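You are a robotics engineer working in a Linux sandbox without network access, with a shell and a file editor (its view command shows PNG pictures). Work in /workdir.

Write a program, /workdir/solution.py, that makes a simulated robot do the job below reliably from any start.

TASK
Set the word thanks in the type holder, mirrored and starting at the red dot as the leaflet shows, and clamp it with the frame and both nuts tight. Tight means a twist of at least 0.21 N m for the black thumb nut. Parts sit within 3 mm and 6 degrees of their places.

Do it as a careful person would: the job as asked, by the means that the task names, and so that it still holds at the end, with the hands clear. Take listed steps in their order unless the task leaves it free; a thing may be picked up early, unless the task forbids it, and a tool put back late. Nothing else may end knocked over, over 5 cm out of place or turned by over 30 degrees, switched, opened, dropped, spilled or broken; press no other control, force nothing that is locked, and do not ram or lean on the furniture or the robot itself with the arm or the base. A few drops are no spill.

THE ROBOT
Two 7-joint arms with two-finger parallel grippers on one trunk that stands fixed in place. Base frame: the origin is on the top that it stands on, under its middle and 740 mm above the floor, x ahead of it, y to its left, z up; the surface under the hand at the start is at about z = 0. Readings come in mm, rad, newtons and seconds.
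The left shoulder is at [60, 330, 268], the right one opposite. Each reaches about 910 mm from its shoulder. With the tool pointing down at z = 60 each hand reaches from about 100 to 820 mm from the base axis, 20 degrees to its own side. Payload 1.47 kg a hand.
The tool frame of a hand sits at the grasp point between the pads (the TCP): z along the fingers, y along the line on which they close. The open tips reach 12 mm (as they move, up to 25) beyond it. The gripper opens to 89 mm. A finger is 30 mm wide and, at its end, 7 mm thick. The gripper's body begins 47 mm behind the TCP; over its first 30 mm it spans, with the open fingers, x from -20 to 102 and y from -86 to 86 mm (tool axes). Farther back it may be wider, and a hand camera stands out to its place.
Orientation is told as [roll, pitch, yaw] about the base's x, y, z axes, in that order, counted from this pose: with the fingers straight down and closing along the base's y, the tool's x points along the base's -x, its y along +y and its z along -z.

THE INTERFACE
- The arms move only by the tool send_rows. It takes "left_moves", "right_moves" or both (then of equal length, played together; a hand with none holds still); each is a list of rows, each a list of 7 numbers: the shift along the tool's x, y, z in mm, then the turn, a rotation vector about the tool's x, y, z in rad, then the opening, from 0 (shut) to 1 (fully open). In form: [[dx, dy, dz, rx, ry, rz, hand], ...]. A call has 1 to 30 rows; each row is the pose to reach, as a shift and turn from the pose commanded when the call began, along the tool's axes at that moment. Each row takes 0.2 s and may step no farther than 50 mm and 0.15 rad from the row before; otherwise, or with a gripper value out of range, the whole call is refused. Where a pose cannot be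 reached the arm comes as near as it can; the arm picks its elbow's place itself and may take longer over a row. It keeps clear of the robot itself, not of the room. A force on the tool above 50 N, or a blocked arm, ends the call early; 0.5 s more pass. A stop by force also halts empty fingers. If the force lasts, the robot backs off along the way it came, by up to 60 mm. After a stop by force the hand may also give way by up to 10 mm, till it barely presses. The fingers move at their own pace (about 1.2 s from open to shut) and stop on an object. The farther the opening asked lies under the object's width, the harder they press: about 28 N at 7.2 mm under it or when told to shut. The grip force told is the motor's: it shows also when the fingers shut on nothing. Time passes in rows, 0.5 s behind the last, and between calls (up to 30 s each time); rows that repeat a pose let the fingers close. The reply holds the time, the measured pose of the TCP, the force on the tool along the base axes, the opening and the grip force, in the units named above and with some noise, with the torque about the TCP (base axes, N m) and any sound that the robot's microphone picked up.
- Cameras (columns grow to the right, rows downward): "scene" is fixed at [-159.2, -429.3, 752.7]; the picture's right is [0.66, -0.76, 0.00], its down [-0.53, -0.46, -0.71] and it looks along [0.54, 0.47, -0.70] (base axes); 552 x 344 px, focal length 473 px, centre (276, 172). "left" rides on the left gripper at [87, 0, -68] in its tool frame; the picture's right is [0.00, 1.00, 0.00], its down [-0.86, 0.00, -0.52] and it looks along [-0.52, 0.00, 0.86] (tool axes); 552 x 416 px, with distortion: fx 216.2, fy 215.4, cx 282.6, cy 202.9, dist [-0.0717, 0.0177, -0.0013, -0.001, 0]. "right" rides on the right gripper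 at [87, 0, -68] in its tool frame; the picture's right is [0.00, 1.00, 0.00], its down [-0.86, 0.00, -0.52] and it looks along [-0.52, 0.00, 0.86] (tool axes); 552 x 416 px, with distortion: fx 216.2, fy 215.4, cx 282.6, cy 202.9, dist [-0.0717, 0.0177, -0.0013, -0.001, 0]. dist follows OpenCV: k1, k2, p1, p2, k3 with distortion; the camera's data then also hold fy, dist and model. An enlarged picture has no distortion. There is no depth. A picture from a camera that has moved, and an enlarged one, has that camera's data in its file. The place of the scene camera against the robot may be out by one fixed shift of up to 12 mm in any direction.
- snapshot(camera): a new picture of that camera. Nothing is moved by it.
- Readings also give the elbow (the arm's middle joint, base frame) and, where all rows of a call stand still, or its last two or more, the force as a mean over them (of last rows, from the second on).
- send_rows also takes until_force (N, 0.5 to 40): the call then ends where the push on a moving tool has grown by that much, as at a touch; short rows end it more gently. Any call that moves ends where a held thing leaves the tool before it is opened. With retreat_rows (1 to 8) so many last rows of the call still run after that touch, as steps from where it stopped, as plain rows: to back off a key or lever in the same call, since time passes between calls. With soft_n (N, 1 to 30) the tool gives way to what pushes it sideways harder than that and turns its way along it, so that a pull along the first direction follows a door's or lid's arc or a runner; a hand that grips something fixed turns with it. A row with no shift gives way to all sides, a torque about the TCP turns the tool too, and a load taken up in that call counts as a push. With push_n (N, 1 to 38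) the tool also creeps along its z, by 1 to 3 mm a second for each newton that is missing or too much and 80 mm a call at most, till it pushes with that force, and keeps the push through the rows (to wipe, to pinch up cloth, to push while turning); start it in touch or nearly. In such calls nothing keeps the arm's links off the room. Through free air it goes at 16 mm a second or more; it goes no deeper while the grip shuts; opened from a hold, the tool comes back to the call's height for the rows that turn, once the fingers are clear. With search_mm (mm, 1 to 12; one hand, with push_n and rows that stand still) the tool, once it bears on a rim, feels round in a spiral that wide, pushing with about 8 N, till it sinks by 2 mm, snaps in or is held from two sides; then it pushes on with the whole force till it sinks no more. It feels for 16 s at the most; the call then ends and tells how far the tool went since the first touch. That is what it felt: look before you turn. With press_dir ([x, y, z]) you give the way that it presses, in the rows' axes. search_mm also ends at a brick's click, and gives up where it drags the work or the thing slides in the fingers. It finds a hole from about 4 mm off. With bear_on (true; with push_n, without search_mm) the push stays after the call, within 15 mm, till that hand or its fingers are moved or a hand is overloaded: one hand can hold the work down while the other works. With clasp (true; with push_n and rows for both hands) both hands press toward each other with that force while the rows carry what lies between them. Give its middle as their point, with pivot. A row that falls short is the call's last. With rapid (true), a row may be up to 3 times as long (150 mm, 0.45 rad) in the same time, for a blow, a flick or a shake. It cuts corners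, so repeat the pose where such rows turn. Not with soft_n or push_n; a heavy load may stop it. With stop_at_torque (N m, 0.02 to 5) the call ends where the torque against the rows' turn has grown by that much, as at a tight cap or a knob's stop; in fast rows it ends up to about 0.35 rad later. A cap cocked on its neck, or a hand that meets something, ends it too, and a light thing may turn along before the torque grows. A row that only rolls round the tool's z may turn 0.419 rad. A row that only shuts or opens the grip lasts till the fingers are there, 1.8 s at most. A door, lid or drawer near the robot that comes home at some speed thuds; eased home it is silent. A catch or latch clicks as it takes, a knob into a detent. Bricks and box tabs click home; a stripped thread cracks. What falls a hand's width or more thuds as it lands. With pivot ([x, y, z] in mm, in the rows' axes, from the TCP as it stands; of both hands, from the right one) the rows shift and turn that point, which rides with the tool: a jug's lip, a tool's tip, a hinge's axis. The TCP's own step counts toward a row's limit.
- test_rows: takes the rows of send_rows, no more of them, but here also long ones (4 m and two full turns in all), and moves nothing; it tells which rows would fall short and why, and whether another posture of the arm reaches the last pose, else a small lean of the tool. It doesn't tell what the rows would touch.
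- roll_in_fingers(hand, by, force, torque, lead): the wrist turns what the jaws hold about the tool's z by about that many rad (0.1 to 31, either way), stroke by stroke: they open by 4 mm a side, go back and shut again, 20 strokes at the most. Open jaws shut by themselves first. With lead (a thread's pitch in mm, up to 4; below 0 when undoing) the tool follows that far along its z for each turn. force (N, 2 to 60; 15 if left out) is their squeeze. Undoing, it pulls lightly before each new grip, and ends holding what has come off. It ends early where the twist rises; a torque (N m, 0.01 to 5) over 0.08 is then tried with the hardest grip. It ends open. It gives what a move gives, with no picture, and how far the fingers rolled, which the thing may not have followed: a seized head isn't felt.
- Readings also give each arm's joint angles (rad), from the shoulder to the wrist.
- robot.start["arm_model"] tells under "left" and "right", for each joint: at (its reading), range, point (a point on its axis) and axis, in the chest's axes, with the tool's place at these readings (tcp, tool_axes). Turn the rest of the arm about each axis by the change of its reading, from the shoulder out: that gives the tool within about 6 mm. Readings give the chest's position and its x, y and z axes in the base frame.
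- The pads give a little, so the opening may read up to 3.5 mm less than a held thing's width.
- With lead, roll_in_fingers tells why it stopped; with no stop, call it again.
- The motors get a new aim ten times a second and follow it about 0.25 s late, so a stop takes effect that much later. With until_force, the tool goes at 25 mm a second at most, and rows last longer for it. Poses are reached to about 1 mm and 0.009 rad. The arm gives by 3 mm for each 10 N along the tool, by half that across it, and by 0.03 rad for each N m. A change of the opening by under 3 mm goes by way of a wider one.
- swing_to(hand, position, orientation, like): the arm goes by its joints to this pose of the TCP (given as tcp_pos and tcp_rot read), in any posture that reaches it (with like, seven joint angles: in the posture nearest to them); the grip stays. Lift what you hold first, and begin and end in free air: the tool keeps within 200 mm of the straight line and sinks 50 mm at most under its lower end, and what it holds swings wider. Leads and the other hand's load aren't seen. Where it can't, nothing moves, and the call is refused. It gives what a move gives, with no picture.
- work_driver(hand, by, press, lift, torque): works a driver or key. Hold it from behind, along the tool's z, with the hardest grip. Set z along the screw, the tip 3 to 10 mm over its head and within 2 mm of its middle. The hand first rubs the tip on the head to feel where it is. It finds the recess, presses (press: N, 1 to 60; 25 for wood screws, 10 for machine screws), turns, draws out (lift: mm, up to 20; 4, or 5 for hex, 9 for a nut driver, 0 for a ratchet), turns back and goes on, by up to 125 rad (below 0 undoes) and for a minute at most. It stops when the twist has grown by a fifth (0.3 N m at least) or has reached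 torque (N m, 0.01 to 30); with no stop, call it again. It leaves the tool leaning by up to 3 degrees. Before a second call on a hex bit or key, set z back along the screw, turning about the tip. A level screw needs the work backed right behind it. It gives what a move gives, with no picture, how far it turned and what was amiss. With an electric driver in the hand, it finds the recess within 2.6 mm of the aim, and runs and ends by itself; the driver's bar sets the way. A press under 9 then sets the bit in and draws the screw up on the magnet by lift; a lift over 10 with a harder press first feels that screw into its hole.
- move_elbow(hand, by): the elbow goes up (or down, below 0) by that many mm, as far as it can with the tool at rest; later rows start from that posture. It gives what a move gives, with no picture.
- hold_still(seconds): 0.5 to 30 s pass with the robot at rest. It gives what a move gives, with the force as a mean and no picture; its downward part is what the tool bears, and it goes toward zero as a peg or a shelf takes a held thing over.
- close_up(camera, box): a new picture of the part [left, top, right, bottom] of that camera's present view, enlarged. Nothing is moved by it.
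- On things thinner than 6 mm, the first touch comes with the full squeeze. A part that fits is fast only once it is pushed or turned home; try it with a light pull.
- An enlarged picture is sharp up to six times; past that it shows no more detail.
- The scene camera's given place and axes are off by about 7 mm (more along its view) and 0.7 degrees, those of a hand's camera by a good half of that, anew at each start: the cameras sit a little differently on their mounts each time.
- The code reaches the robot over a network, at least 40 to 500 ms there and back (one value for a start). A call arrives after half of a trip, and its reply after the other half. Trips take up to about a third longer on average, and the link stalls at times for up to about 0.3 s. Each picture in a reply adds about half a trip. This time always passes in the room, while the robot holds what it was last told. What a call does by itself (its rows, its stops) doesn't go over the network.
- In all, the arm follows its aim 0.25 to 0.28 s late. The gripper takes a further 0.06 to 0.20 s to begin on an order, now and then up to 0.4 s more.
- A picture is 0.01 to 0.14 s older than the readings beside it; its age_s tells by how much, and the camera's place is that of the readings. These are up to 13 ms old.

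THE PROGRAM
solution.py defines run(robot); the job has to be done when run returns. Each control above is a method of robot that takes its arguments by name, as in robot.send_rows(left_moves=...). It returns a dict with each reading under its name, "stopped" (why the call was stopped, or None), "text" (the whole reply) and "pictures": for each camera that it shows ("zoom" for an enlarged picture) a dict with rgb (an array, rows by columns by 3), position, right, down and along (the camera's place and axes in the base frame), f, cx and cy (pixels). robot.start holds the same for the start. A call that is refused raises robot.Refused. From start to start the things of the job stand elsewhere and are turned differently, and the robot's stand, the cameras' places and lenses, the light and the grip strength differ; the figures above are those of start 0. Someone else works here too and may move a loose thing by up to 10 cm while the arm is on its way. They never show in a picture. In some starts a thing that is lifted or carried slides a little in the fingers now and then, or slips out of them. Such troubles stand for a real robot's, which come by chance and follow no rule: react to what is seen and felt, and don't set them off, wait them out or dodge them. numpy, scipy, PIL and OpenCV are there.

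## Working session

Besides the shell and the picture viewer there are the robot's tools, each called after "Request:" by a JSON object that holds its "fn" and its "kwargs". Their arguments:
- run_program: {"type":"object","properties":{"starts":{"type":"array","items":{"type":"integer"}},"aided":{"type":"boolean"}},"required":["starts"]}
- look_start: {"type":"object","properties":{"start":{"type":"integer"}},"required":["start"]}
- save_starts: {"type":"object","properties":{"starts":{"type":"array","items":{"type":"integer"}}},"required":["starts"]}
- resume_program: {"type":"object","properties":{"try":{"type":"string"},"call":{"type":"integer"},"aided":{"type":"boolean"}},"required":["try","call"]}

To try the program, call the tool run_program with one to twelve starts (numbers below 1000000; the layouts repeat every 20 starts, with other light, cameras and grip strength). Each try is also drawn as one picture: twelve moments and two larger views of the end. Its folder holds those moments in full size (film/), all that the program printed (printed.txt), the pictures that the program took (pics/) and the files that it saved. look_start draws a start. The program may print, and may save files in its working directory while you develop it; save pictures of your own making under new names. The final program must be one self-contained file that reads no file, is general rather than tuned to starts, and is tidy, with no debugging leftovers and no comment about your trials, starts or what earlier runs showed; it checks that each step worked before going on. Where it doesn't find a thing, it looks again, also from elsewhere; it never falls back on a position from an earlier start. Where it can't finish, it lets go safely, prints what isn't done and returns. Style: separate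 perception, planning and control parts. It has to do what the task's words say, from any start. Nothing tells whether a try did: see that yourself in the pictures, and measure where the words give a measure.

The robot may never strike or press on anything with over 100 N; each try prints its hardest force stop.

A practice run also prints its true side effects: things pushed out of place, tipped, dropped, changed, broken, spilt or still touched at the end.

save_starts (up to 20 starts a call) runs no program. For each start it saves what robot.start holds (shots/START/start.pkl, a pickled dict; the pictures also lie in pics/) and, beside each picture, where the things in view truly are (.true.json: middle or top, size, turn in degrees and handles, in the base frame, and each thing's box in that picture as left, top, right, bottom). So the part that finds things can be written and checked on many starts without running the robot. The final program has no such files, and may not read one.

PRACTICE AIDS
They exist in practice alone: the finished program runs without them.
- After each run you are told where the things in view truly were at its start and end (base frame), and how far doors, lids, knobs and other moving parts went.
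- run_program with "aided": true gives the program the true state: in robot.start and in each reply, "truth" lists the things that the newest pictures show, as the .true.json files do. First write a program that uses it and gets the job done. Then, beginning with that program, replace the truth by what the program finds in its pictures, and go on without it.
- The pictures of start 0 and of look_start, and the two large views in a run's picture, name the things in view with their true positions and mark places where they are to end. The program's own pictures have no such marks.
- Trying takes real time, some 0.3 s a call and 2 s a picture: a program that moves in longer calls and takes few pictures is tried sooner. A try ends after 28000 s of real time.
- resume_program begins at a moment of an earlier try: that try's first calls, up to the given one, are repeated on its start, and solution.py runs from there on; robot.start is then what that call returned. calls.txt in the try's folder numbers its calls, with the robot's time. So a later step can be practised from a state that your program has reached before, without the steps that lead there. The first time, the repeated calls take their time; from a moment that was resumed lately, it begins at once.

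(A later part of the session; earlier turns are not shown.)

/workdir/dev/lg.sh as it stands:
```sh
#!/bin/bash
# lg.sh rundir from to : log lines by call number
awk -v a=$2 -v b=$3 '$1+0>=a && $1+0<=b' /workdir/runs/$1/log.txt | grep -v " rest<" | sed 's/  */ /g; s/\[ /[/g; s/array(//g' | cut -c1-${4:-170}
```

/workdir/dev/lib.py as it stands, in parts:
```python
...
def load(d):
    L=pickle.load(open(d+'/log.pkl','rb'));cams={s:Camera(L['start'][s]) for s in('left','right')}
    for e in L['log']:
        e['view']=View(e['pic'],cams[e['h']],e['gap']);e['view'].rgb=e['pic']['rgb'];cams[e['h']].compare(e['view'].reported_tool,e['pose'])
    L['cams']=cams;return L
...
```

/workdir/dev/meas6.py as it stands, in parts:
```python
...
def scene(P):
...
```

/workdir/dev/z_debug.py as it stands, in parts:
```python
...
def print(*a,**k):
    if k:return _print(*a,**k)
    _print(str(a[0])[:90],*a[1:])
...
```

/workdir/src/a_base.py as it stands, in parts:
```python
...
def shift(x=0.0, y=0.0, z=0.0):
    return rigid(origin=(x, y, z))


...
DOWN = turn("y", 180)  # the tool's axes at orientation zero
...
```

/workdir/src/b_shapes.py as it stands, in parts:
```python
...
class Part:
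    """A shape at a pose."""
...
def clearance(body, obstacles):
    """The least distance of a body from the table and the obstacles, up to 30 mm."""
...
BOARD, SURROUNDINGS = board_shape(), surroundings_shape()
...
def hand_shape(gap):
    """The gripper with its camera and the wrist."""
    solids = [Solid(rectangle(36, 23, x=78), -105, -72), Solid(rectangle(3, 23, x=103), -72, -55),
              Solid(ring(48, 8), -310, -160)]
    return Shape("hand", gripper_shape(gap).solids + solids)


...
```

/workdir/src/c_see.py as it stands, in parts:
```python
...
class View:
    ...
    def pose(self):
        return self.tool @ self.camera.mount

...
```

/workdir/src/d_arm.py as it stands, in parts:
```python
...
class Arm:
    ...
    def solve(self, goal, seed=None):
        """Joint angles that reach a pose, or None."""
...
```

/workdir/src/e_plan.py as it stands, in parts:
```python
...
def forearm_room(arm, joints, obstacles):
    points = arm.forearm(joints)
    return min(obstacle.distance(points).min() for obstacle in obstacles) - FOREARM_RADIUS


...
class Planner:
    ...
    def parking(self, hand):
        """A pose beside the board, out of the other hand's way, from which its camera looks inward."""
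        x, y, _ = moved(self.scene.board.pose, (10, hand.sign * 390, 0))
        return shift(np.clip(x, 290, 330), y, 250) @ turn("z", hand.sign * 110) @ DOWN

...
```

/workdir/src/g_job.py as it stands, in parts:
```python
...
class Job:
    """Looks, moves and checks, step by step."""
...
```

```bash
cd /workdir; cat >> dev/lib.py <<'EOF'
def offline(start,board):
    "Job with fake robot, scene from truth-ish board (x,y)"
    import types
    r=types.SimpleNamespace(start=pickle.load(open('/workdir/shots/%d/start.pkl'%start,'rb')));j=Job(r);j.scene.board=Part(BOARD,shift(*board));return j
def put(hand,pose):
    hand.reading=dict(hand.reading);s=hand.side;hand.aim=pose
    hand.reading[s+'_tcp_pos']=pose[:3,3];hand.reading[s+'_tcp_rot']=Rotation.from_matrix((pose@DOWN)[:3,:3]).as_euler('xyz');hand.reading[s+'_joint angles']=hand.arm.solve(pose)
EOF
cat > dev/t.py <<'EOF'
exec(open('/workdir/dev/lib.py').read())
for b in((270,-10),(320,40),(368,104),(316,-16),(270,90),(370,-110)):
    j=offline(3,b)
    for h in j.hands:
        p=j.planner.parking(h);q=h.arm.solve(p);print(b,h.side,p[:3,3],clearance(Part(hand_shape(89),p),j.scene.fixtures).__round__(),round(forearm_room(h.arm,q,j.scene.fixtures)),q[3].round(2),end=' | ')
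    print()
EOF
python3 dev/t.py; dev/lg.sh 020_start12 78 91 130; grep TRUTH runs/020_start12/log.txt | head -4; dev/lg.sh 020_start14 70 84 130; dev/lg.sh 020_start2 218 228 150
```

```text
(270, -10) left [290. 380. 250.] -6 106 2.67 | (270, -10) right [ 290. -400.  250.] -6 105 2.66 | 
(320, 40) left [330. 430. 250.] 4 114 2.55 | (320, 40) right [ 330. -350.  250.] 4 119 2.6 | 
(368, 104) left [330. 494. 250.] 30 138 2.48 | (368, 104) right [ 330. -286.  250.] 30 113 2.59 | 
(316, -16) left [326. 374. 250.] 4 118 2.6 | (316, -16) right [ 326. -406.  250.] 4 116 2.58 | 
(270, 90) left [290. 480. 250.] -6 96 2.58 | (270, 90) right [ 290. -300.  250.] -6 107 2.67 | 
(370, -110) left [330. 280. 250.] 30 104 2.58 | (370, -110) right [ 330. -500.  250.] 30 141 2.47 | 
78 130 travel<fetch r [328.1 -169.8 119.2] F [0.1 0.4 -0.3] Tz -0.03 gap 31.8 0.1 [0. 2.7 -1.3] 
79 131 move<travel r [328.3 -169.8 118.1] F [0.3 0.6 -0.4] Tz 0.01 gap 31.8 0.0 
81 SEE inspect letter H 0.98 [330.4 -178.1 7.9 0. 0. 103. ] tilt 0.0 cpu 0.1 ('err', [-0.6, -1.1, -0.1]))
82 TRUTH letter h type [345. -236. 25.] yaw -78.0 tilt 0
82 136 move<reach_in r [328.9 -171. 77.1] F [0.9 0.5 0.5] Tz 0.0 gap 31.8 0.0 
84 140 feel<reach_in r [329.6 -170.9 48.8] F [-1.7 -0.4 -0.2] Tz -0.02 gap 31.8 0.1 
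86 142 move<trim r [327.7 -170.7 48.8] F [0.3 -0.4 0.3] Tz -0.02 gap 31.8 0.0 
88 145 move<trim r [329. -171.4 48.9] F [-0.4 0.3 -0.4] Tz -0.02 gap 31.8 0.1 
90 148 set_gap<pick r [329. -171.5 48.9] F [-0.6 0.3 -1.1] Tz 0.01 gap 9.3 0.1 
91 150 set_gap<pick r [329. -171.5 48.9] F [1. -0.9 0.2] Tz 0.0 gap 32.4 0.1 
91 SETBACK the fingers missed the letter H
1 TRUTH black thumb nut [ 378. -278.   15.] yaw 105.0 tilt 0
72 TRUTH letter t type [208. -28.  34.] yaw -96.0 tilt 9
82 TRUTH letter h type [ 345. -236.   25.] yaw -78.0 tilt 0
151 TRUTH letter h type [209.  -8.  35.] yaw -96.0 tilt 8
70 100 travel<fetch l [263.3 -261.8 119.5] F [0.1 -0.4 -0.2] Tz 0.01 gap 33.4 0.0 [0. 1.5 1.4] 
71 100 move<travel l [263.6 -260.6 118.7] F [1.3 -0.2 0.6] Tz 0.0 gap 33.4 0.1 
73 SEE inspect letter H 0.97 [271.1 -259.4 7.9 0. 0. 6.3] tilt 0.0 cpu 0.3 ('err', [-0.9, -0.4, -0.1]))
74 TRUTH letter h type [331. -240. 25.] yaw -9.0 tilt 0
74 104 move<reach_in l [264.3 -259. 77.6] F [-0.1 0.5 -0.2] Tz 0.01 gap 33.4 0.1 
75 TRUTH letter h type [347. -235. 25.] yaw -11.0 tilt 0
76 106 move<trim l [264.1 -260.2 75.9] F [0.1 0.3 0.1] Tz -0.04 gap 33.4 0.0 
78 109 feel<reach_in l [263.7 -260.9 48.6] F [1.2 0.2 -0.1] Tz 0.01 gap 33.4 0.1 
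80 111 move<trim l [263.9 -260. 48.9] F [-0.8 0.1 -0.3] Tz 0.01 gap 33.4 0.0 
82 113 set_gap<pick l [263.9 -260.1 49. ] F [-1.2 -0.2 -0.7] Tz 0.02 gap 10.2 0.1 
83 115 set_gap<pick l [263.8 -260.1 49. ] F [-0.6 -0.2 -0.1] Tz -0.03 gap 32.4 0.1 
83 SETBACK the fingers missed the letter H
218 SEE inspect frame 0.91 [455.1 -9. 18.3 0.2 -0.3 90.1] tilt 0.3 cpu 0.5 ('err', [0.1, 1. , -0.2]))
219 297 move<reach_in r [455.5 -9. 66.9] F [-0.7 0.1 0.2] Tz 0.02 gap 53.5 0.1 
221 300 feel<reach_in r [455.2 -9. 39.1] F [-0.6 0.4 -0.4] Tz 0.01 gap 53.5 0.1 
223 303 set_gap<pick r [455.1 -9.1 39. ] F [-0.2 -1.2 -0.5] Tz 0.01 gap 43.9 22.0 
224 304 move<pick r [454.9 -8.8 68.5] F [0. 0. -1.1] Tz 0.01 gap 43.9 21.9 
225 306 move<travel r [455. -8.8 120.8] F [0.5 0.2 0.4] Tz -0.01 gap 35.4 1.0 
226 307 travel<hover r [449. -6.4 120.7] F [-1.9 1.6 0. ] Tz -0.01 gap 31.7 0.0 [0. 2. -0.9] stopped (right hand): the held thing left the tool
226 SETBACK the right hand's move ended early (stopped (right hand): the held thing left the tool; the commanded pose is now the measured one)
```

```bash
cd /workdir; for r in "020_start7 200 420" "020_start14 140 230"; do dev/lg.sh $r 150 | grep -E "PLAN|inspect letter|set_gap<pick|TRUTH|measure_load|feel<set_down|SETB" | sed 's/cpu [0-9.]*//; s/F \[.*gap/gap/' | awk '!(/set_gap/ && p~/set_gap/){print}{p=$0}'; done | cut -c1-135
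```

```text
202 SEE inspect letter S 0.90 [207.2 236.9 8.5 -100. 39.4 101.7] tilt 88.6  ('err', [-0. , -0.3, 1. ]))
215 333 set_gap<pick r [190.4 251.7 27.8] gap 32.1 26.3 
216 SETBACK the fingers missed the letter S
249 PLAN letter S [191.9 252.2 8.2] left cost 1.12 w 32.0 weak 0.54 tooltilt 31 ([419.9, 192. , 16.2]), 90) 
255 SEE inspect letter S 0.94 [204.4 238.9 8.2 -101.3 40.9 101.4] tilt 89.9  ('err', [-0.8, 0.7, 0.3]))
260 406 set_gap<pick l [200.1 243.5 33. ] gap 32.1 28.3 
266 SEE measure_load letter S 0.93 [18.8 0.1 17.2 0. 120.1 -0. ] tilt 120.1  ('err', [-0.6, 0.4, 0.1]))
268 420 feel<set_down l [421.6 199.1 44.4] gap 32.1 27.7 
269 422 feel<set_down l [420.1 198.4 41.1] gap 32.1 28.0 stopped in row 6 (left hand): touch
270 TRUTH letter s type [420. 208. 16.] yaw -43.0 tilt 90
273 SEE inspect letter S 0.95 [420. 192.1 16.1 -69.9 68.9 69.8] tilt 90.0  ('err', [-0.3, 1.1, 0.1]))
273 PLAN letter S [419.7 209.1 16.1] left cost 1.03 w 22.0 weak 0.60 tooltilt 30 ([419.9, 209. , 8. ]), 0) 
281 SEE inspect letter S 0.97 [420.2 189.8 16.1 -69.8 68.8 69.9] tilt 89.9  ('err', [-0.1, -1.2, 0.2]))
290 454 set_gap<pick l [419.7 221.7 39.3] gap 32.3 27.3 
291 SETBACK the fingers missed the letter S
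310 PLAN letter S [419.8 207.5 17.9] left cost 1.60 w 22.0 weak 0.70 tooltilt 50 ([419.9, 209. , 8. ]), 0) 
318 SEE inspect letter S 0.89 [419.6 191.3 16.1 -69.6 68.4 70.6] tilt 89.3  ('err', [0.3, 0.3, 0.3]))
319 TRUTH letter s type [390. 205. 16.] yaw -27.0 tilt 90
320 TRUTH letter s type [338. 199. 16.] yaw -12.0 tilt 90
327 522 set_gap<pick l [418.8 225.4 40.1] gap 9.5 0.2 
328 SETBACK the fingers missed the letter S
349 PLAN letter S [337.8 198. 16. ] left cost 1.18 w 22.0 weak 0.60 tooltilt 30 ([419.9, 209. , 8. ]), 0) 
355 SEE inspect letter S 0.97 [339. 180.9 16.2 -70.5 68.4 70.5] tilt 89.9  ('err', [0.5, -1.1, 0.2]))
362 578 set_gap<pick l [338.2 212.2 39.4] gap 32.0 28.0 
363 SETBACK the fingers missed the letter S
382 PLAN letter S [338. 199.4 16.7] left cost 1.50 w 22.0 weak 0.70 tooltilt 44 ([419.9, 209. , 8. ]), 0) 
388 SEE inspect letter S 0.89 [338.9 182.3 16. -70. 67.9 70.7] tilt 89.3  ('err', [-0.6, 0.3, 0.2]))
397 631 set_gap<pick l [338.5 217.3 40.2] gap 22.2 28.2 
403 SEE measure_load letter S 0.72 [10.2 2.9 35.5 -0. 30.5 0. ] tilt 30.5  ('err', [-2.8, 10.2, 3.5]))
405 647 feel<set_down l [413.1 215.1 50.9] gap 22.2 27.8 stopped in row 6 (left hand): touch
406 TRUTH letter s type [420. 203. 25.] yaw -60.0 tilt 0
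409 SEE inspect letter S 0.89 [421.2 202.3 7.8 0. 0. 120.4] tilt 0.0  ('err', [1.2, -0.7, -0.2]))
409 PLAN letter S [421.2 202.3 24.8] left cost 0.37 w 22.0 weak 0.00 tooltilt 0 None 
414 SEE inspect letter S 0.94 [419.7 203.9 7.8 0. 0. 120.3] tilt 0.0  ('err', [-0.3, 0.9, -0.2]))
140 SEE inspect letter A 0.95 [202.8 127.1 11.3 -117.9 17.8 118.4] tilt 89.8  ('err', [-0.4, 0.1, 0.3]))
140 PLAN letter A [186.6 132.1 11.3] left cost 0.72 w 32.0 weak 0.43 tooltilt 30 ([336.1, 50.1, 19.2]), 90) 
145 SEE inspect letter A 0.95 [202.9 127.2 11.3 -13.4 -89.4 -13.5] tilt 90.1  ('err', [-0.3, 0.2, 0.2]))
145 PLAN letter A [186.7 132.2 11.2] left cost 0.72 w 32.0 weak 0.43 tooltilt 30 ([336.1, 50.1, 19.3]), 90) 
150 SEE inspect letter A 0.95 [202.7 127.1 11.3 -118.1 17.7 117.9] tilt 90.1  ('err', [-0.6, 0.1, 0.3]))
150 PLAN letter A [186.4 132.1 11.3] left cost 0.72 w 32.0 weak 0.43 tooltilt 30 ([336.1, 50.1, 19.2]), 90) 
155 SEE inspect letter A 0.95 [202.4 127.3 11.2 -118. 17.7 118. ] tilt 90.0  ('err', [-0.8, 0.3, 0.2]))
160 218 set_gap<pick l [199.8 128.5 32.5] gap 32.0 28.1 
166 SEE measure_load letter A 0.92 [13.5 0.1 16.1 -0. 120.2 -0. ] tilt 120.2  ('err', [0.3, -0.2, 0.9]))
168 230 feel<set_down l [332.8 50.1 43.8] gap 32.0 27.1 
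169 232 feel<set_down l [332.9 50.4 40.4] gap 32.0 27.9 stopped in row 6 (left hand): touch
170 TRUTH letter a type [319. 50. 19.] yaw 179.0 tilt 90
173 SEE inspect letter A 0.95 [335.3 49.7 19.3 0.2 -90.2 0. ] tilt 90.2  ('err', [-0.7, -0.4, 0.2]))
173 PLAN letter A [318.3 49.6 19.2] left cost 1.00 w 22.0 weak 0.42 tooltilt 30 ([319.1, 50.1, 8. ]), 0) 
179 SEE inspect letter A 0.81 [337. 50.2 19.1 0.1 -89.6 0.1] tilt 89.6  ('err', [1. , 0.2, 0.2]))
186 255 set_gap<pick l [307.3 50.2 39.5] gap 31.9 27.8 
187 SETBACK the fingers missed the letter A
210 PLAN letter A [318.7 50.4 19.4] right cost 1.07 w 22.0 weak 0.42 tooltilt 30 ([440.3, -329.5, 8. ]), 0) 
216 SEE inspect letter A 0.96 [337.9 51.1 19.2 0.1 -90.2 0.1] tilt 90.2  ('err', [1.9, 1.1, 0.2]))
221 301 set_gap<pick r [308. 50.9 39.4] gap 31.9 27.9 
222 SETBACK the fingers missed the letter A
```

```bash
cd /workdir; wc -l src/*.py dev/*.py; cat src/a_base.py src/b_shapes.py
```

```text
   103 src/a_base.py
   318 src/b_shapes.py
   442 src/c_see.py
    64 src/d_arm.py
   219 src/e_plan.py
   126 src/f_hand.py
   394 src/g_job.py
    49 dev/base0.py
    44 dev/cal0.py
    21 dev/cal1.py
     8 dev/cal2.py
    12 dev/crop.py
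    10 dev/ed.py
    50 dev/lib.py
    86 dev/meas.py
    18 dev/meas1.py
    10 dev/meas2.py
    43 dev/meas3.py
    18 dev/meas4.py
    45 dev/meas5.py
    46 dev/meas6.py
    12 dev/mont.py
     7 dev/seen.py
     7 dev/show.py
    15 dev/sum.py
    16 dev/survey.py
     6 dev/t.py
    16 dev/t_cal.py
    10 dev/t_frame.py
    17 dev/t_hold.py
    12 dev/t_id.py
    23 dev/t_res.py
    17 dev/t_survey.py
    49 dev/x_collect.py
    48 dev/x_collect2.py
    21 dev/x_up.py
    82 dev/z_debug.py
    13 dev/z_exp.py
  2497 total
"""Sets the word THANKS in a type holder and clamps it with the frame and two thumb nuts.

Perception fits edge models of the parts to enlarged pictures of the hand cameras.
Planning picks views, grips and paths that the arms reach and that touch nothing else.
Control moves the hands by sight and touch and checks each step before the next one.
Lengths are in mm, forces in N; poses are 4 x 4 matrices in the base frame.
"""
import copy
import itertools
from contextlib import suppress
from dataclasses import dataclass
from functools import cached_property, lru_cache

import cv2
import numpy as np
from scipy.spatial.transform import Rotation


class Setback(Exception):
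    """A step did not work; it may be tried again after a new look."""


# ======================================================================================
# Rigid motions
# ======================================================================================

def rigid(axes=np.eye(3), origin=(0, 0, 0)):
    pose = np.eye(4)
    pose[:3, :3], pose[:3, 3] = axes, origin
    return pose


def shift(x=0.0, y=0.0, z=0.0):
    return rigid(origin=(x, y, z))


def spin(vector):
    """The rotation matrix of a rotation vector."""
    return cv2.Rodrigues(np.asarray(vector, float))[0]


def turn(axis, degrees):
    return rigid(spin(np.radians(degrees) * np.eye(3)["xyz".index(axis)]))


def yaws(step, span=360):
    return [turn("z", yaw) for yaw in np.arange(0, span, step)]


def inverse(pose):
    return rigid(pose[:3, :3].T, -pose[:3, :3].T @ pose[:3, 3])


def moved(pose, points):
    return np.asarray(points, float) @ pose[:3, :3].T + pose[:3, 3]


def from_step(step):
    """The pose of six numbers: a shift and a rotation vector."""
    return rigid(spin(step[3:]), step[:3])


def to_step(pose):
    return np.r_[pose[:3, 3], Rotation.from_matrix(pose[:3, :3]).as_rotvec()]


def between(first, second, share):
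    return first @ from_step(share * to_step(inverse(first) @ second))


def length(vectors):
    return np.linalg.norm(vectors, axis=-1)


def unit(vectors):
    return vectors / (length(vectors)[..., None] + 1e-12)


def angle(first, second):
    return np.degrees(np.arccos(np.clip(np.dot(first, second), -1, 1)))


def apart(first, second):
    """The distance (mm) and the angle (degrees) between two poses."""
    step = to_step(inverse(first) @ second)
    return length(step[:3]), np.degrees(length(step[3:]))


def near(first, second, distance, degrees):
    return bool(np.all(np.array(apart(first, second)) < (distance, degrees)))


UP = np.array([0.0, 0.0, 1.0])
DOWN = turn("y", 180)  # the tool's axes at orientation zero


def tilt(pose):
    return angle(pose[:3, 2], UP)


def heading(pose):
    """The turn about the vertical that a nearly level pose has."""
    return turn("z", np.degrees(np.arctan2(pose[1, 0], pose[0, 0])))


# ======================================================================================
# The shapes of the parts and of the hand
# ======================================================================================

class Solid:
    """A convex prism over a counter-clockwise polygon."""

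    def __init__(self, polygon, bottom, top):
        sides = unit(np.roll(polygon, -1, 0) - polygon)[:, ::-1] * (1, -1)
        self.normals = np.r_[at_height(sides, 0), [UP, -UP]]
        self.offsets = np.r_[(sides * polygon).sum(1), top, -bottom]
        self.corners = np.r_[at_height(polygon, bottom), at_height(polygon, top)]

    def placed(self, pose):
        solid = copy.copy(self)
        solid.normals, solid.corners = self.normals @ pose[:3, :3].T, moved(pose, self.corners)
        solid.offsets = self.offsets + solid.normals @ pose[:3, 3]
        return solid

    def distance(self, points):
        return (points @ self.normals.T - self.offsets).max(-1)

    def hides(self, points, eye, margin):
        """Which of the points cannot be seen from the eye."""
        rates = (eye - points) @ self.normals.T
        crossings = (self.offsets + margin - points @ self.normals.T) / np.where(rates == 0, 1e-9, rates)
        enters = np.where(rates < 0, crossings, 0).max(1).clip(0)
        return enters < np.where(rates >= 0, crossings, 1).min(1).clip(max=1)

    def cloud(self):
        """Points on the solid's skin."""
        spacing = np.clip(np.ptp(self.corners, axis=0).max() / 8, 4, 12)
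        spans = zip(self.corners.min(0), self.corners.max(0))
        points = grid(*(np.linspace(a, b, int((b - a) / spacing) + 2) for a, b in spans))
        return np.r_[self.corners, points[abs(self.distance(points) + 1) < 1.01]]


def grid(*axes):
    return np.stack(np.meshgrid(*axes, indexing="ij"), -1).reshape(-1, len(axes)).astype(float)


def at_height(points, z):
    return np.c_[points, np.full(len(points), float(z))]


def rectangle(half_x, half_y, x=0.0, y=0.0):
    return np.array([(-1, -1), (1, -1), (1, 1), (-1, 1)]) * (half_x, half_y) + (x, y)


def ring(radius, sides, x=0.0, y=0.0):
    angles = (np.arange(sides) + 0.5) * 2 * np.pi / sides
    return np.c_[x + radius * np.cos(angles), y + radius * np.sin(angles)]


def edge(start, end, spacing, outward=UP, rounding=0.0, crease=1.0):
    """Samples of an edge: place, direction, outward diagonal, radius of its rounding and
    its weight where it shows as a crease rather than as an outline."""
    start, end = np.array(start, float), np.array(end, float)
    count = max(1, round(length(end - start) / spacing))
    places = start + (np.arange(count)[:, None] + 0.8) / (count + 0.6) * (end - start)
    return np.c_[places, np.tile(np.r_[unit(end - start), outward, rounding, crease], (count, 1))]


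def rim(polygon, z, spacings, rounding=0.0, crease=1.0, facing=1):
    """The edges round a level face; a clockwise polygon is a hole."""
    corners = at_height(polygon, z)
    return np.vstack([edge(a, b, spacing, unit(np.cross(unit(b - a), UP) + facing * UP), rounding, crease)
                      for a, b, spacing in zip(corners, np.roll(corners, -1, 0), np.resize(spacings, len(corners)))])


def uprights(polygon, bottom, top, spacing, rounding=0.0, crease=0.3):
    outward = unit(unit(polygon - np.roll(polygon, 1, 0)) + unit(polygon - np.roll(polygon, -1, 0)))
    return np.vstack([edge((*corner, bottom), (*corner, top), spacing, (*out, 0), rounding, crease)
                      for corner, out in zip(polygon, outward)])


class Shape:
    """A part in its own frame: solids, edges to fit, dabs of colour (name, places, normal)
    and the number of turns about z in which it looks the same."""

    def __init__(self, name, solids, edges=(), dabs=(), symmetry=1):
        self.name, self.solids, self.dabs, self.symmetry = name, solids, dabs, symmetry
        self.edges = np.vstack([np.zeros((0, 11)), *edges])
        corners = np.vstack([solid.corners for solid in solids] or [self.edges[:, :3]])
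        self.corners = grid(*zip(corners.min(0), corners.max(0)))
        self.middle = self.corners.mean(0)
        self.radius = length(self.corners[0] - self.middle)

    @cached_property
    def cloud(self):
        return np.vstack([solid.cloud() for solid in self.solids])


@dataclass(eq=False)
class Part:
    """A shape at a pose."""

    shape: Shape
    pose: np.ndarray

    @property
    def middle(self):
        return moved(self.pose, self.shape.middle)

    @property
    def corners(self):
        return moved(self.pose, self.shape.corners)

    def distance(self, points):
        local = moved(inverse(self.pose), points)
        return np.min([solid.distance(local) for solid in self.shape.solids], 0)

    def hides(self, points, eye, margin):
        back = inverse(self.pose)
        points, eye = moved(back, points), moved(back, eye)
        return np.any([solid.hides(points, eye, margin) for solid in self.shape.solids], 0)

    def carried(self, motion):
        return Part(self.shape, motion @ self.pose)

    def twins(self):
        """The same part in each of its equivalent poses."""
        return [Part(self.shape, self.pose @ yaw) for yaw in yaws(360 / self.shape.symmetry)]

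    def twin_like(self, pose):
        return min(self.twins(), key=lambda twin: apart(twin.pose, pose)[1])


def clearance(body, obstacles):
    """The least distance of a body from the table and the obstacles, up to 30 mm."""
    points = moved(body.pose, body.shape.cloud)
    least = min(30.0, points[:, 2].min())
    for obstacle in obstacles:
        close = points[length(points - obstacle.middle) < obstacle.shape.radius + 30]
        least = obstacle.distance(close).min(initial=least)
    return least


def joined(name, parts):
    """One shape made of several parts."""
    edges = []
    for part in parts:
        places, along, outward, rest = np.split(part.shape.edges, (3, 6, 9), 1)
        edges.append(np.c_[moved(part.pose, places), along @ part.pose[:3, :3].T, outward @ part.pose[:3, :3].T, rest])
    return Shape(name, [solid.placed(part.pose) for part in parts for solid in part.shape.solids], edges)


# A type: x across the letter, y toward the letter's top, z from its foot to its face.
WORD = "THANKS"
TYPE_WIDTH = dict(T=18.0, H=24.0, A=22.5, N=21.0, K=19.5, S=16.5)
TYPE_DEPTH, TYPE_HEIGHT, LETTER_HEIGHT = 22.0, 34.0, 35.2
FOOT_DEPTH, FOOT_HEIGHT = 32.0, 12.0
STROKE_RADIUS = 1.39
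S_BOW = [(-4.1, 5.9), (-2.3, 7.3), (0, 7.75), (2.4, 7.25), (4.1, 5.8), (4.7, 3.8), (3.95, 1.8), (2, 0.45)]
STROKES = dict(
    T=[[(-6.5, 7.7), (6.5, 7.7)], [(0, 7.7), (0, -7.7)]],
    H=[[(-8.5, -7.7), (-8.5, 7.7)], [(8.5, -7.7), (8.5, 7.7)], [(-8.5, 0), (8.5, 0)]],
    A=[[(-7.7, -7.7), (0, 7.7), (7.7, -7.7)], [(-5, -2.4), (5, -2.4)]],
    N=[[(-7, 7.7), (-7, -7.7), (7, 7.7), (7, -7.7)]],
    K=[[(6.25, 7.7), (6.25, -7.7)], [(6.25, -1.4), (-6.25, 7.7)], [(1.9, 1.8), (-6.25, -7.7)]],
    S=[S_BOW + [(-x, -y) for x, y in S_BOW[::-1]]])


def type_shape(letter):
    half = TYPE_WIDTH[letter] / 2
    body, foot = rectangle(half, TYPE_DEPTH / 2), rectangle(half, FOOT_DEPTH / 2)
    strokes = [at_height(np.array(pair), LETTER_HEIGHT)
               for line in STROKES[letter] for pair in zip(line, line[1:])]

    def off_strokes(points):
        return np.min([length((points - a - np.outer(((points - a) @ (b - a) / length(b - a) ** 2)
                                                     .clip(0, 1), b - a))[:, :2]) for a, b in strokes], 0)

    outline = np.vstack([edge(a + side, b + side, 1.2) for a, b in strokes
                         for side in np.outer((-1, 1), np.cross(unit(b - a), UP)) * STROKE_RADIUS])
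    face = grid(np.arange(1.2 - half, half - 1, 1.2), np.arange(-9.6, 10, 1.2), [LETTER_HEIGHT])
    dabs = [("cream", face[off_strokes(face) < 0.8], UP),
            ("black", face[off_strokes(face) > 2.4][::2] - (0, 0, 0.6), UP),
            ("brass", grid((-6, -2, 2, 6), np.arange(-14, 15, 4), [0]), -UP)]
    for side in (-1, 1):
        dabs += [("brass", grid([side * half], (-8, -3, 3, 8), np.arange(3, 32, 4)), (side, 0, 0)),
                 ("brass", grid((-6, -2, 2, 6), [side * TYPE_DEPTH / 2], (16, 21, 26, 31)), (0, side, 0))]
    edges = [outline[off_strokes(outline[:, :3]) > STROKE_RADIUS - 0.1],
             rim(body, TYPE_HEIGHT, 2, 0.5), uprights(body, FOOT_HEIGHT, TYPE_HEIGHT, 2, 0.5),
             rim(foot, FOOT_HEIGHT, 2, 0.5, 0.3), uprights(foot, 0, FOOT_HEIGHT, 2, 0.5),
             rim(foot, 0, 2, 0.5, 0.3, facing=-1)]
    return Shape(f"letter {letter}", [Solid(body, 0, TYPE_HEIGHT), Solid(foot, 0, FOOT_HEIGHT)], edges, dabs,
                 symmetry=2 if letter in "HNS" else 1)


# The holder: x toward the end with the red dot, y toward the letters' tops, z from its underside.
PLATE_TOP, WALL_TOP, BOSS_TOP, STUD_TOP, STUD_X = 12.0, 20.0, 24.0, 43.0, 100.0
RED_DOT = np.array([52.3, -26.0, 12.3])
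POCKET_LENGTH = 123.1


def holder_shape():
    edges = [rim(rectangle(119.5, 29.5), PLATE_TOP, 4), rim(rectangle(67.2, 21.2), WALL_TOP, 4),
             rim(rectangle(63.3, 18), WALL_TOP, 2.5), rim(rectangle(POCKET_LENGTH / 2, 16.25)[::-1], WALL_TOP - 1.75, 3, crease=0.3)]
    solids = [Solid(rectangle(120, 30), 0, PLATE_TOP)]
    for side in (-1, 1):
        x = side * STUD_X
        edges += [rim(ring(11.65, 36, x), BOSS_TOP, 3), rim(ring(2, 24, x), STUD_TOP, 3)]
        solids += [Solid(ring(12, 12, x), 0, BOSS_TOP), Solid(ring(3.2, 8, x), 0, STUD_TOP),
                   Solid(rectangle(67.5, 1.6, y=side * 19.9), 0, WALL_TOP),
                   Solid(rectangle(1.95, 21.5, x=side * 65.55), 0, WALL_TOP)]
    return Shape("holder", solids, edges, [("steel", grid(np.arange(-80, 81, 10), (-26, 26), [PLATE_TOP]), UP)])


FRAME_WIDTH, FRAME_HEIGHT = 44.0, 5.0


def frame_shape():
    outer, window = rectangle(118, FRAME_WIDTH / 2), rectangle(62.8, 12)[::-1]
    edges, solids = [], []
    for polygon in (outer, window, ring(3.7, 60, -STUD_X)[::-1], ring(3.7, 60, STUD_X)[::-1]):
        edges += [rim(polygon, FRAME_HEIGHT, (4, 0.6), 0.4, 0.3), rim(polygon, 0, (4, 0.6), 0.4, 0.2, facing=-1)]
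    for side in (-1, 1):
        solids += [Solid(rectangle(118, 5, y=side * 17), 0, FRAME_HEIGHT),
                   Solid(rectangle(27.6, 22, x=side * 90.4), 0, FRAME_HEIGHT)]
    ends = np.outer((-1, 1), (64.8, 94.3, 105.7, 116)).ravel()
    dabs = [("blue", grid(np.arange(-110, 111, 20), (-17, 17), [FRAME_HEIGHT]), UP),
            ("blue", grid(ends, (-1.5, -0.5, 0.5, 1.5), [FRAME_HEIGHT]), UP)]
    return Shape("frame", solids, edges, dabs, symmetry=2)


NUT_FLATS, NUT_HEIGHT = 27.1, 14.0
THREAD_LENGTH, THREAD_PITCH = 6.0, 1.0  # above its thread a nut slides freely on the stud


def nut_shape():
    outer = ring(NUT_FLATS / 2 / np.cos(np.pi / 12), 12)
    edges = [rim(outer, NUT_HEIGHT, 1.5, 0.8, 0.4), uprights(outer, 4, NUT_HEIGHT - 1, 1.5, crease=0),
             rim(ring(3.3, 12)[::-1], NUT_HEIGHT - 0.3, 2, crease=0.7), rim(outer, 3, 2, 0.8, 0.4, facing=-1)]
    dabs = [("black", at_height(ring(9, 12), z), normal) for z, normal in ((0, -UP), (NUT_HEIGHT, UP))]
    dabs += [("black", np.array([(*corner, 7.0)]), unit(np.r_[corner, 0])) for corner in outer]
    return Shape("nut", [Solid(outer, 0, NUT_HEIGHT)], edges, dabs, symmetry=12)


BOARD_HALF, BOARD_TOP, RAIL_TOP = np.array([145.0, 300.0]), 8.0, 18.0


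def board_shape():
    outline = rectangle(*BOARD_HALF)
    return Shape("board", [Solid(outline, 0, BOARD_TOP)], [rim(outline, BOARD_TOP, 8)])


def surroundings_shape():
    """Round the board: the frame's rails, the leaflet, the wall and the wall shelves."""
    leaflet = Solid(rectangle(60, 270, x=60), -50, 290).placed(shift(x=165) @ turn("y", 18))
    solids = [leaflet, Solid(rectangle(50, 900, x=410), 0, 900)]
    for side in (-1, 1):
        solids += [Solid(rectangle(37, 6, 85, side * 60), 0, RAIL_TOP),
                   Solid(rectangle(140, 200, 240, side * 525), 310, 520),
                   Solid(rectangle(900, 50, y=side * 670), 0, 900)]
    return Shape("surroundings", solids)


TYPES = {letter: type_shape(letter) for letter in WORD}
HOLDER, FRAME, NUT = holder_shape(), frame_shape(), nut_shape()
BOARD, SURROUNDINGS = board_shape(), surroundings_shape()

# Where the parts belong, in the holder's frame.
ROW_LENGTH = sum(TYPE_WIDTH.values())
LETTER_SEATS = [Part(TYPES[letter], shift(ROW_LENGTH / 2 - end + TYPE_WIDTH[letter] / 2, 0, PLATE_TOP))
                for letter, end in zip(WORD, np.cumsum([TYPE_WIDTH[letter] for letter in WORD]))]
FRAME_SEAT = Part(FRAME, shift(z=BOSS_TOP))
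NUT_SEATS = [Part(NUT, shift(side * STUD_X, 0, BOSS_TOP + FRAME_HEIGHT)) for side in (1, -1)]
SEATS = [*LETTER_SEATS, FRAME_SEAT, *NUT_SEATS]

FULL_GAP, FINGER_HALF = 89.0, 16.0
FINGER_GAPS = (0, 22, 44.7, 66.6, 88.8)


def tip_reach(gap):
    """How far the finger tips stand beyond the TCP."""
    return float(np.interp(gap, FINGER_GAPS, (24.02, 24.85, 23.19, 19.12, 11.86)))


def finger_outline(gap):
    """The edges of the fingers that the hand's own camera sees against the background."""
    pad, tip = gap / 2 + np.interp(gap, FINGER_GAPS, (-0.92, 0.24, 0.53, 0.71, 0.81)), tip_reach(gap)
    lines = [((14.93, 2.7, 1.27), (14.93, 6.3, 1.27), 0.4), ((14.93, 6.97, 2.3), (14.93, 6.97, 13), 1),
             ((-11, 0, 0), (11, 0, 0), 1.5), ((-15.99, 0, 6), (-15.99, 0, 35), 1.5)]
    if gap < 30:
        lines += [((6.65, 10, 10.32), (6.65, 13, 10.32), 0.4), ((6.65, 14.09, 11.3), (6.65, 14.09, 25), 1.2)]
    return Shape("fingers", [], [edge(*[(x, side * (pad + out), tip - back) for x, out, back in ends], spacing)
                                 for *ends, spacing in lines for side in (-1, 1)])


@lru_cache(maxsize=None)
def gripper_shape(gap):
    """The fingers, their links and the gripper's body, in the tool's frame."""
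    tip = tip_reach(gap)
    blocks = [(FINGER_HALF, 0, 7.5, 0, 44), (8, 7, 15, 10, 44), (15, 5, 23, 32, 58), (15, 1, 32, 52, 70),
              (15, -5, 42, 62, 100)]
    solids = [Solid(rectangle(half, (far - near) / 2, y=side * (gap + near + far) / 2), tip - top, tip - end)
              for half, near, far, end, top in blocks for side in (-1, 1)]
    solids += [Solid(rectangle(20, 45), -77, -47), Solid(rectangle(42, 55), -160, -77)]
    return Shape("gripper", solids)


@lru_cache(maxsize=None)
def hand_shape(gap):
    """The gripper with its camera and the wrist."""
    solids = [Solid(rectangle(36, 23, x=78), -105, -72), Solid(rectangle(3, 23, x=103), -72, -55),
              Solid(ring(48, 8), -310, -160)]
    return Shape("hand", gripper_shape(gap).solids + solids)


def stand_shape(shoulders):
    """The trunk and the arms' columns."""
    solids = [Solid(ring(58, 12), 0, 100), Solid(rectangle(45, 22, x=45), 95, 122), Solid(ring(25, 8), 0, 900)]
    for x, y, z in shoulders:
        solids += [Solid(ring(67, 16, x, y), 0, 14), Solid(ring(56, 12, x, y), 0, z + 50)]
    return Shape("stand", solids)
```

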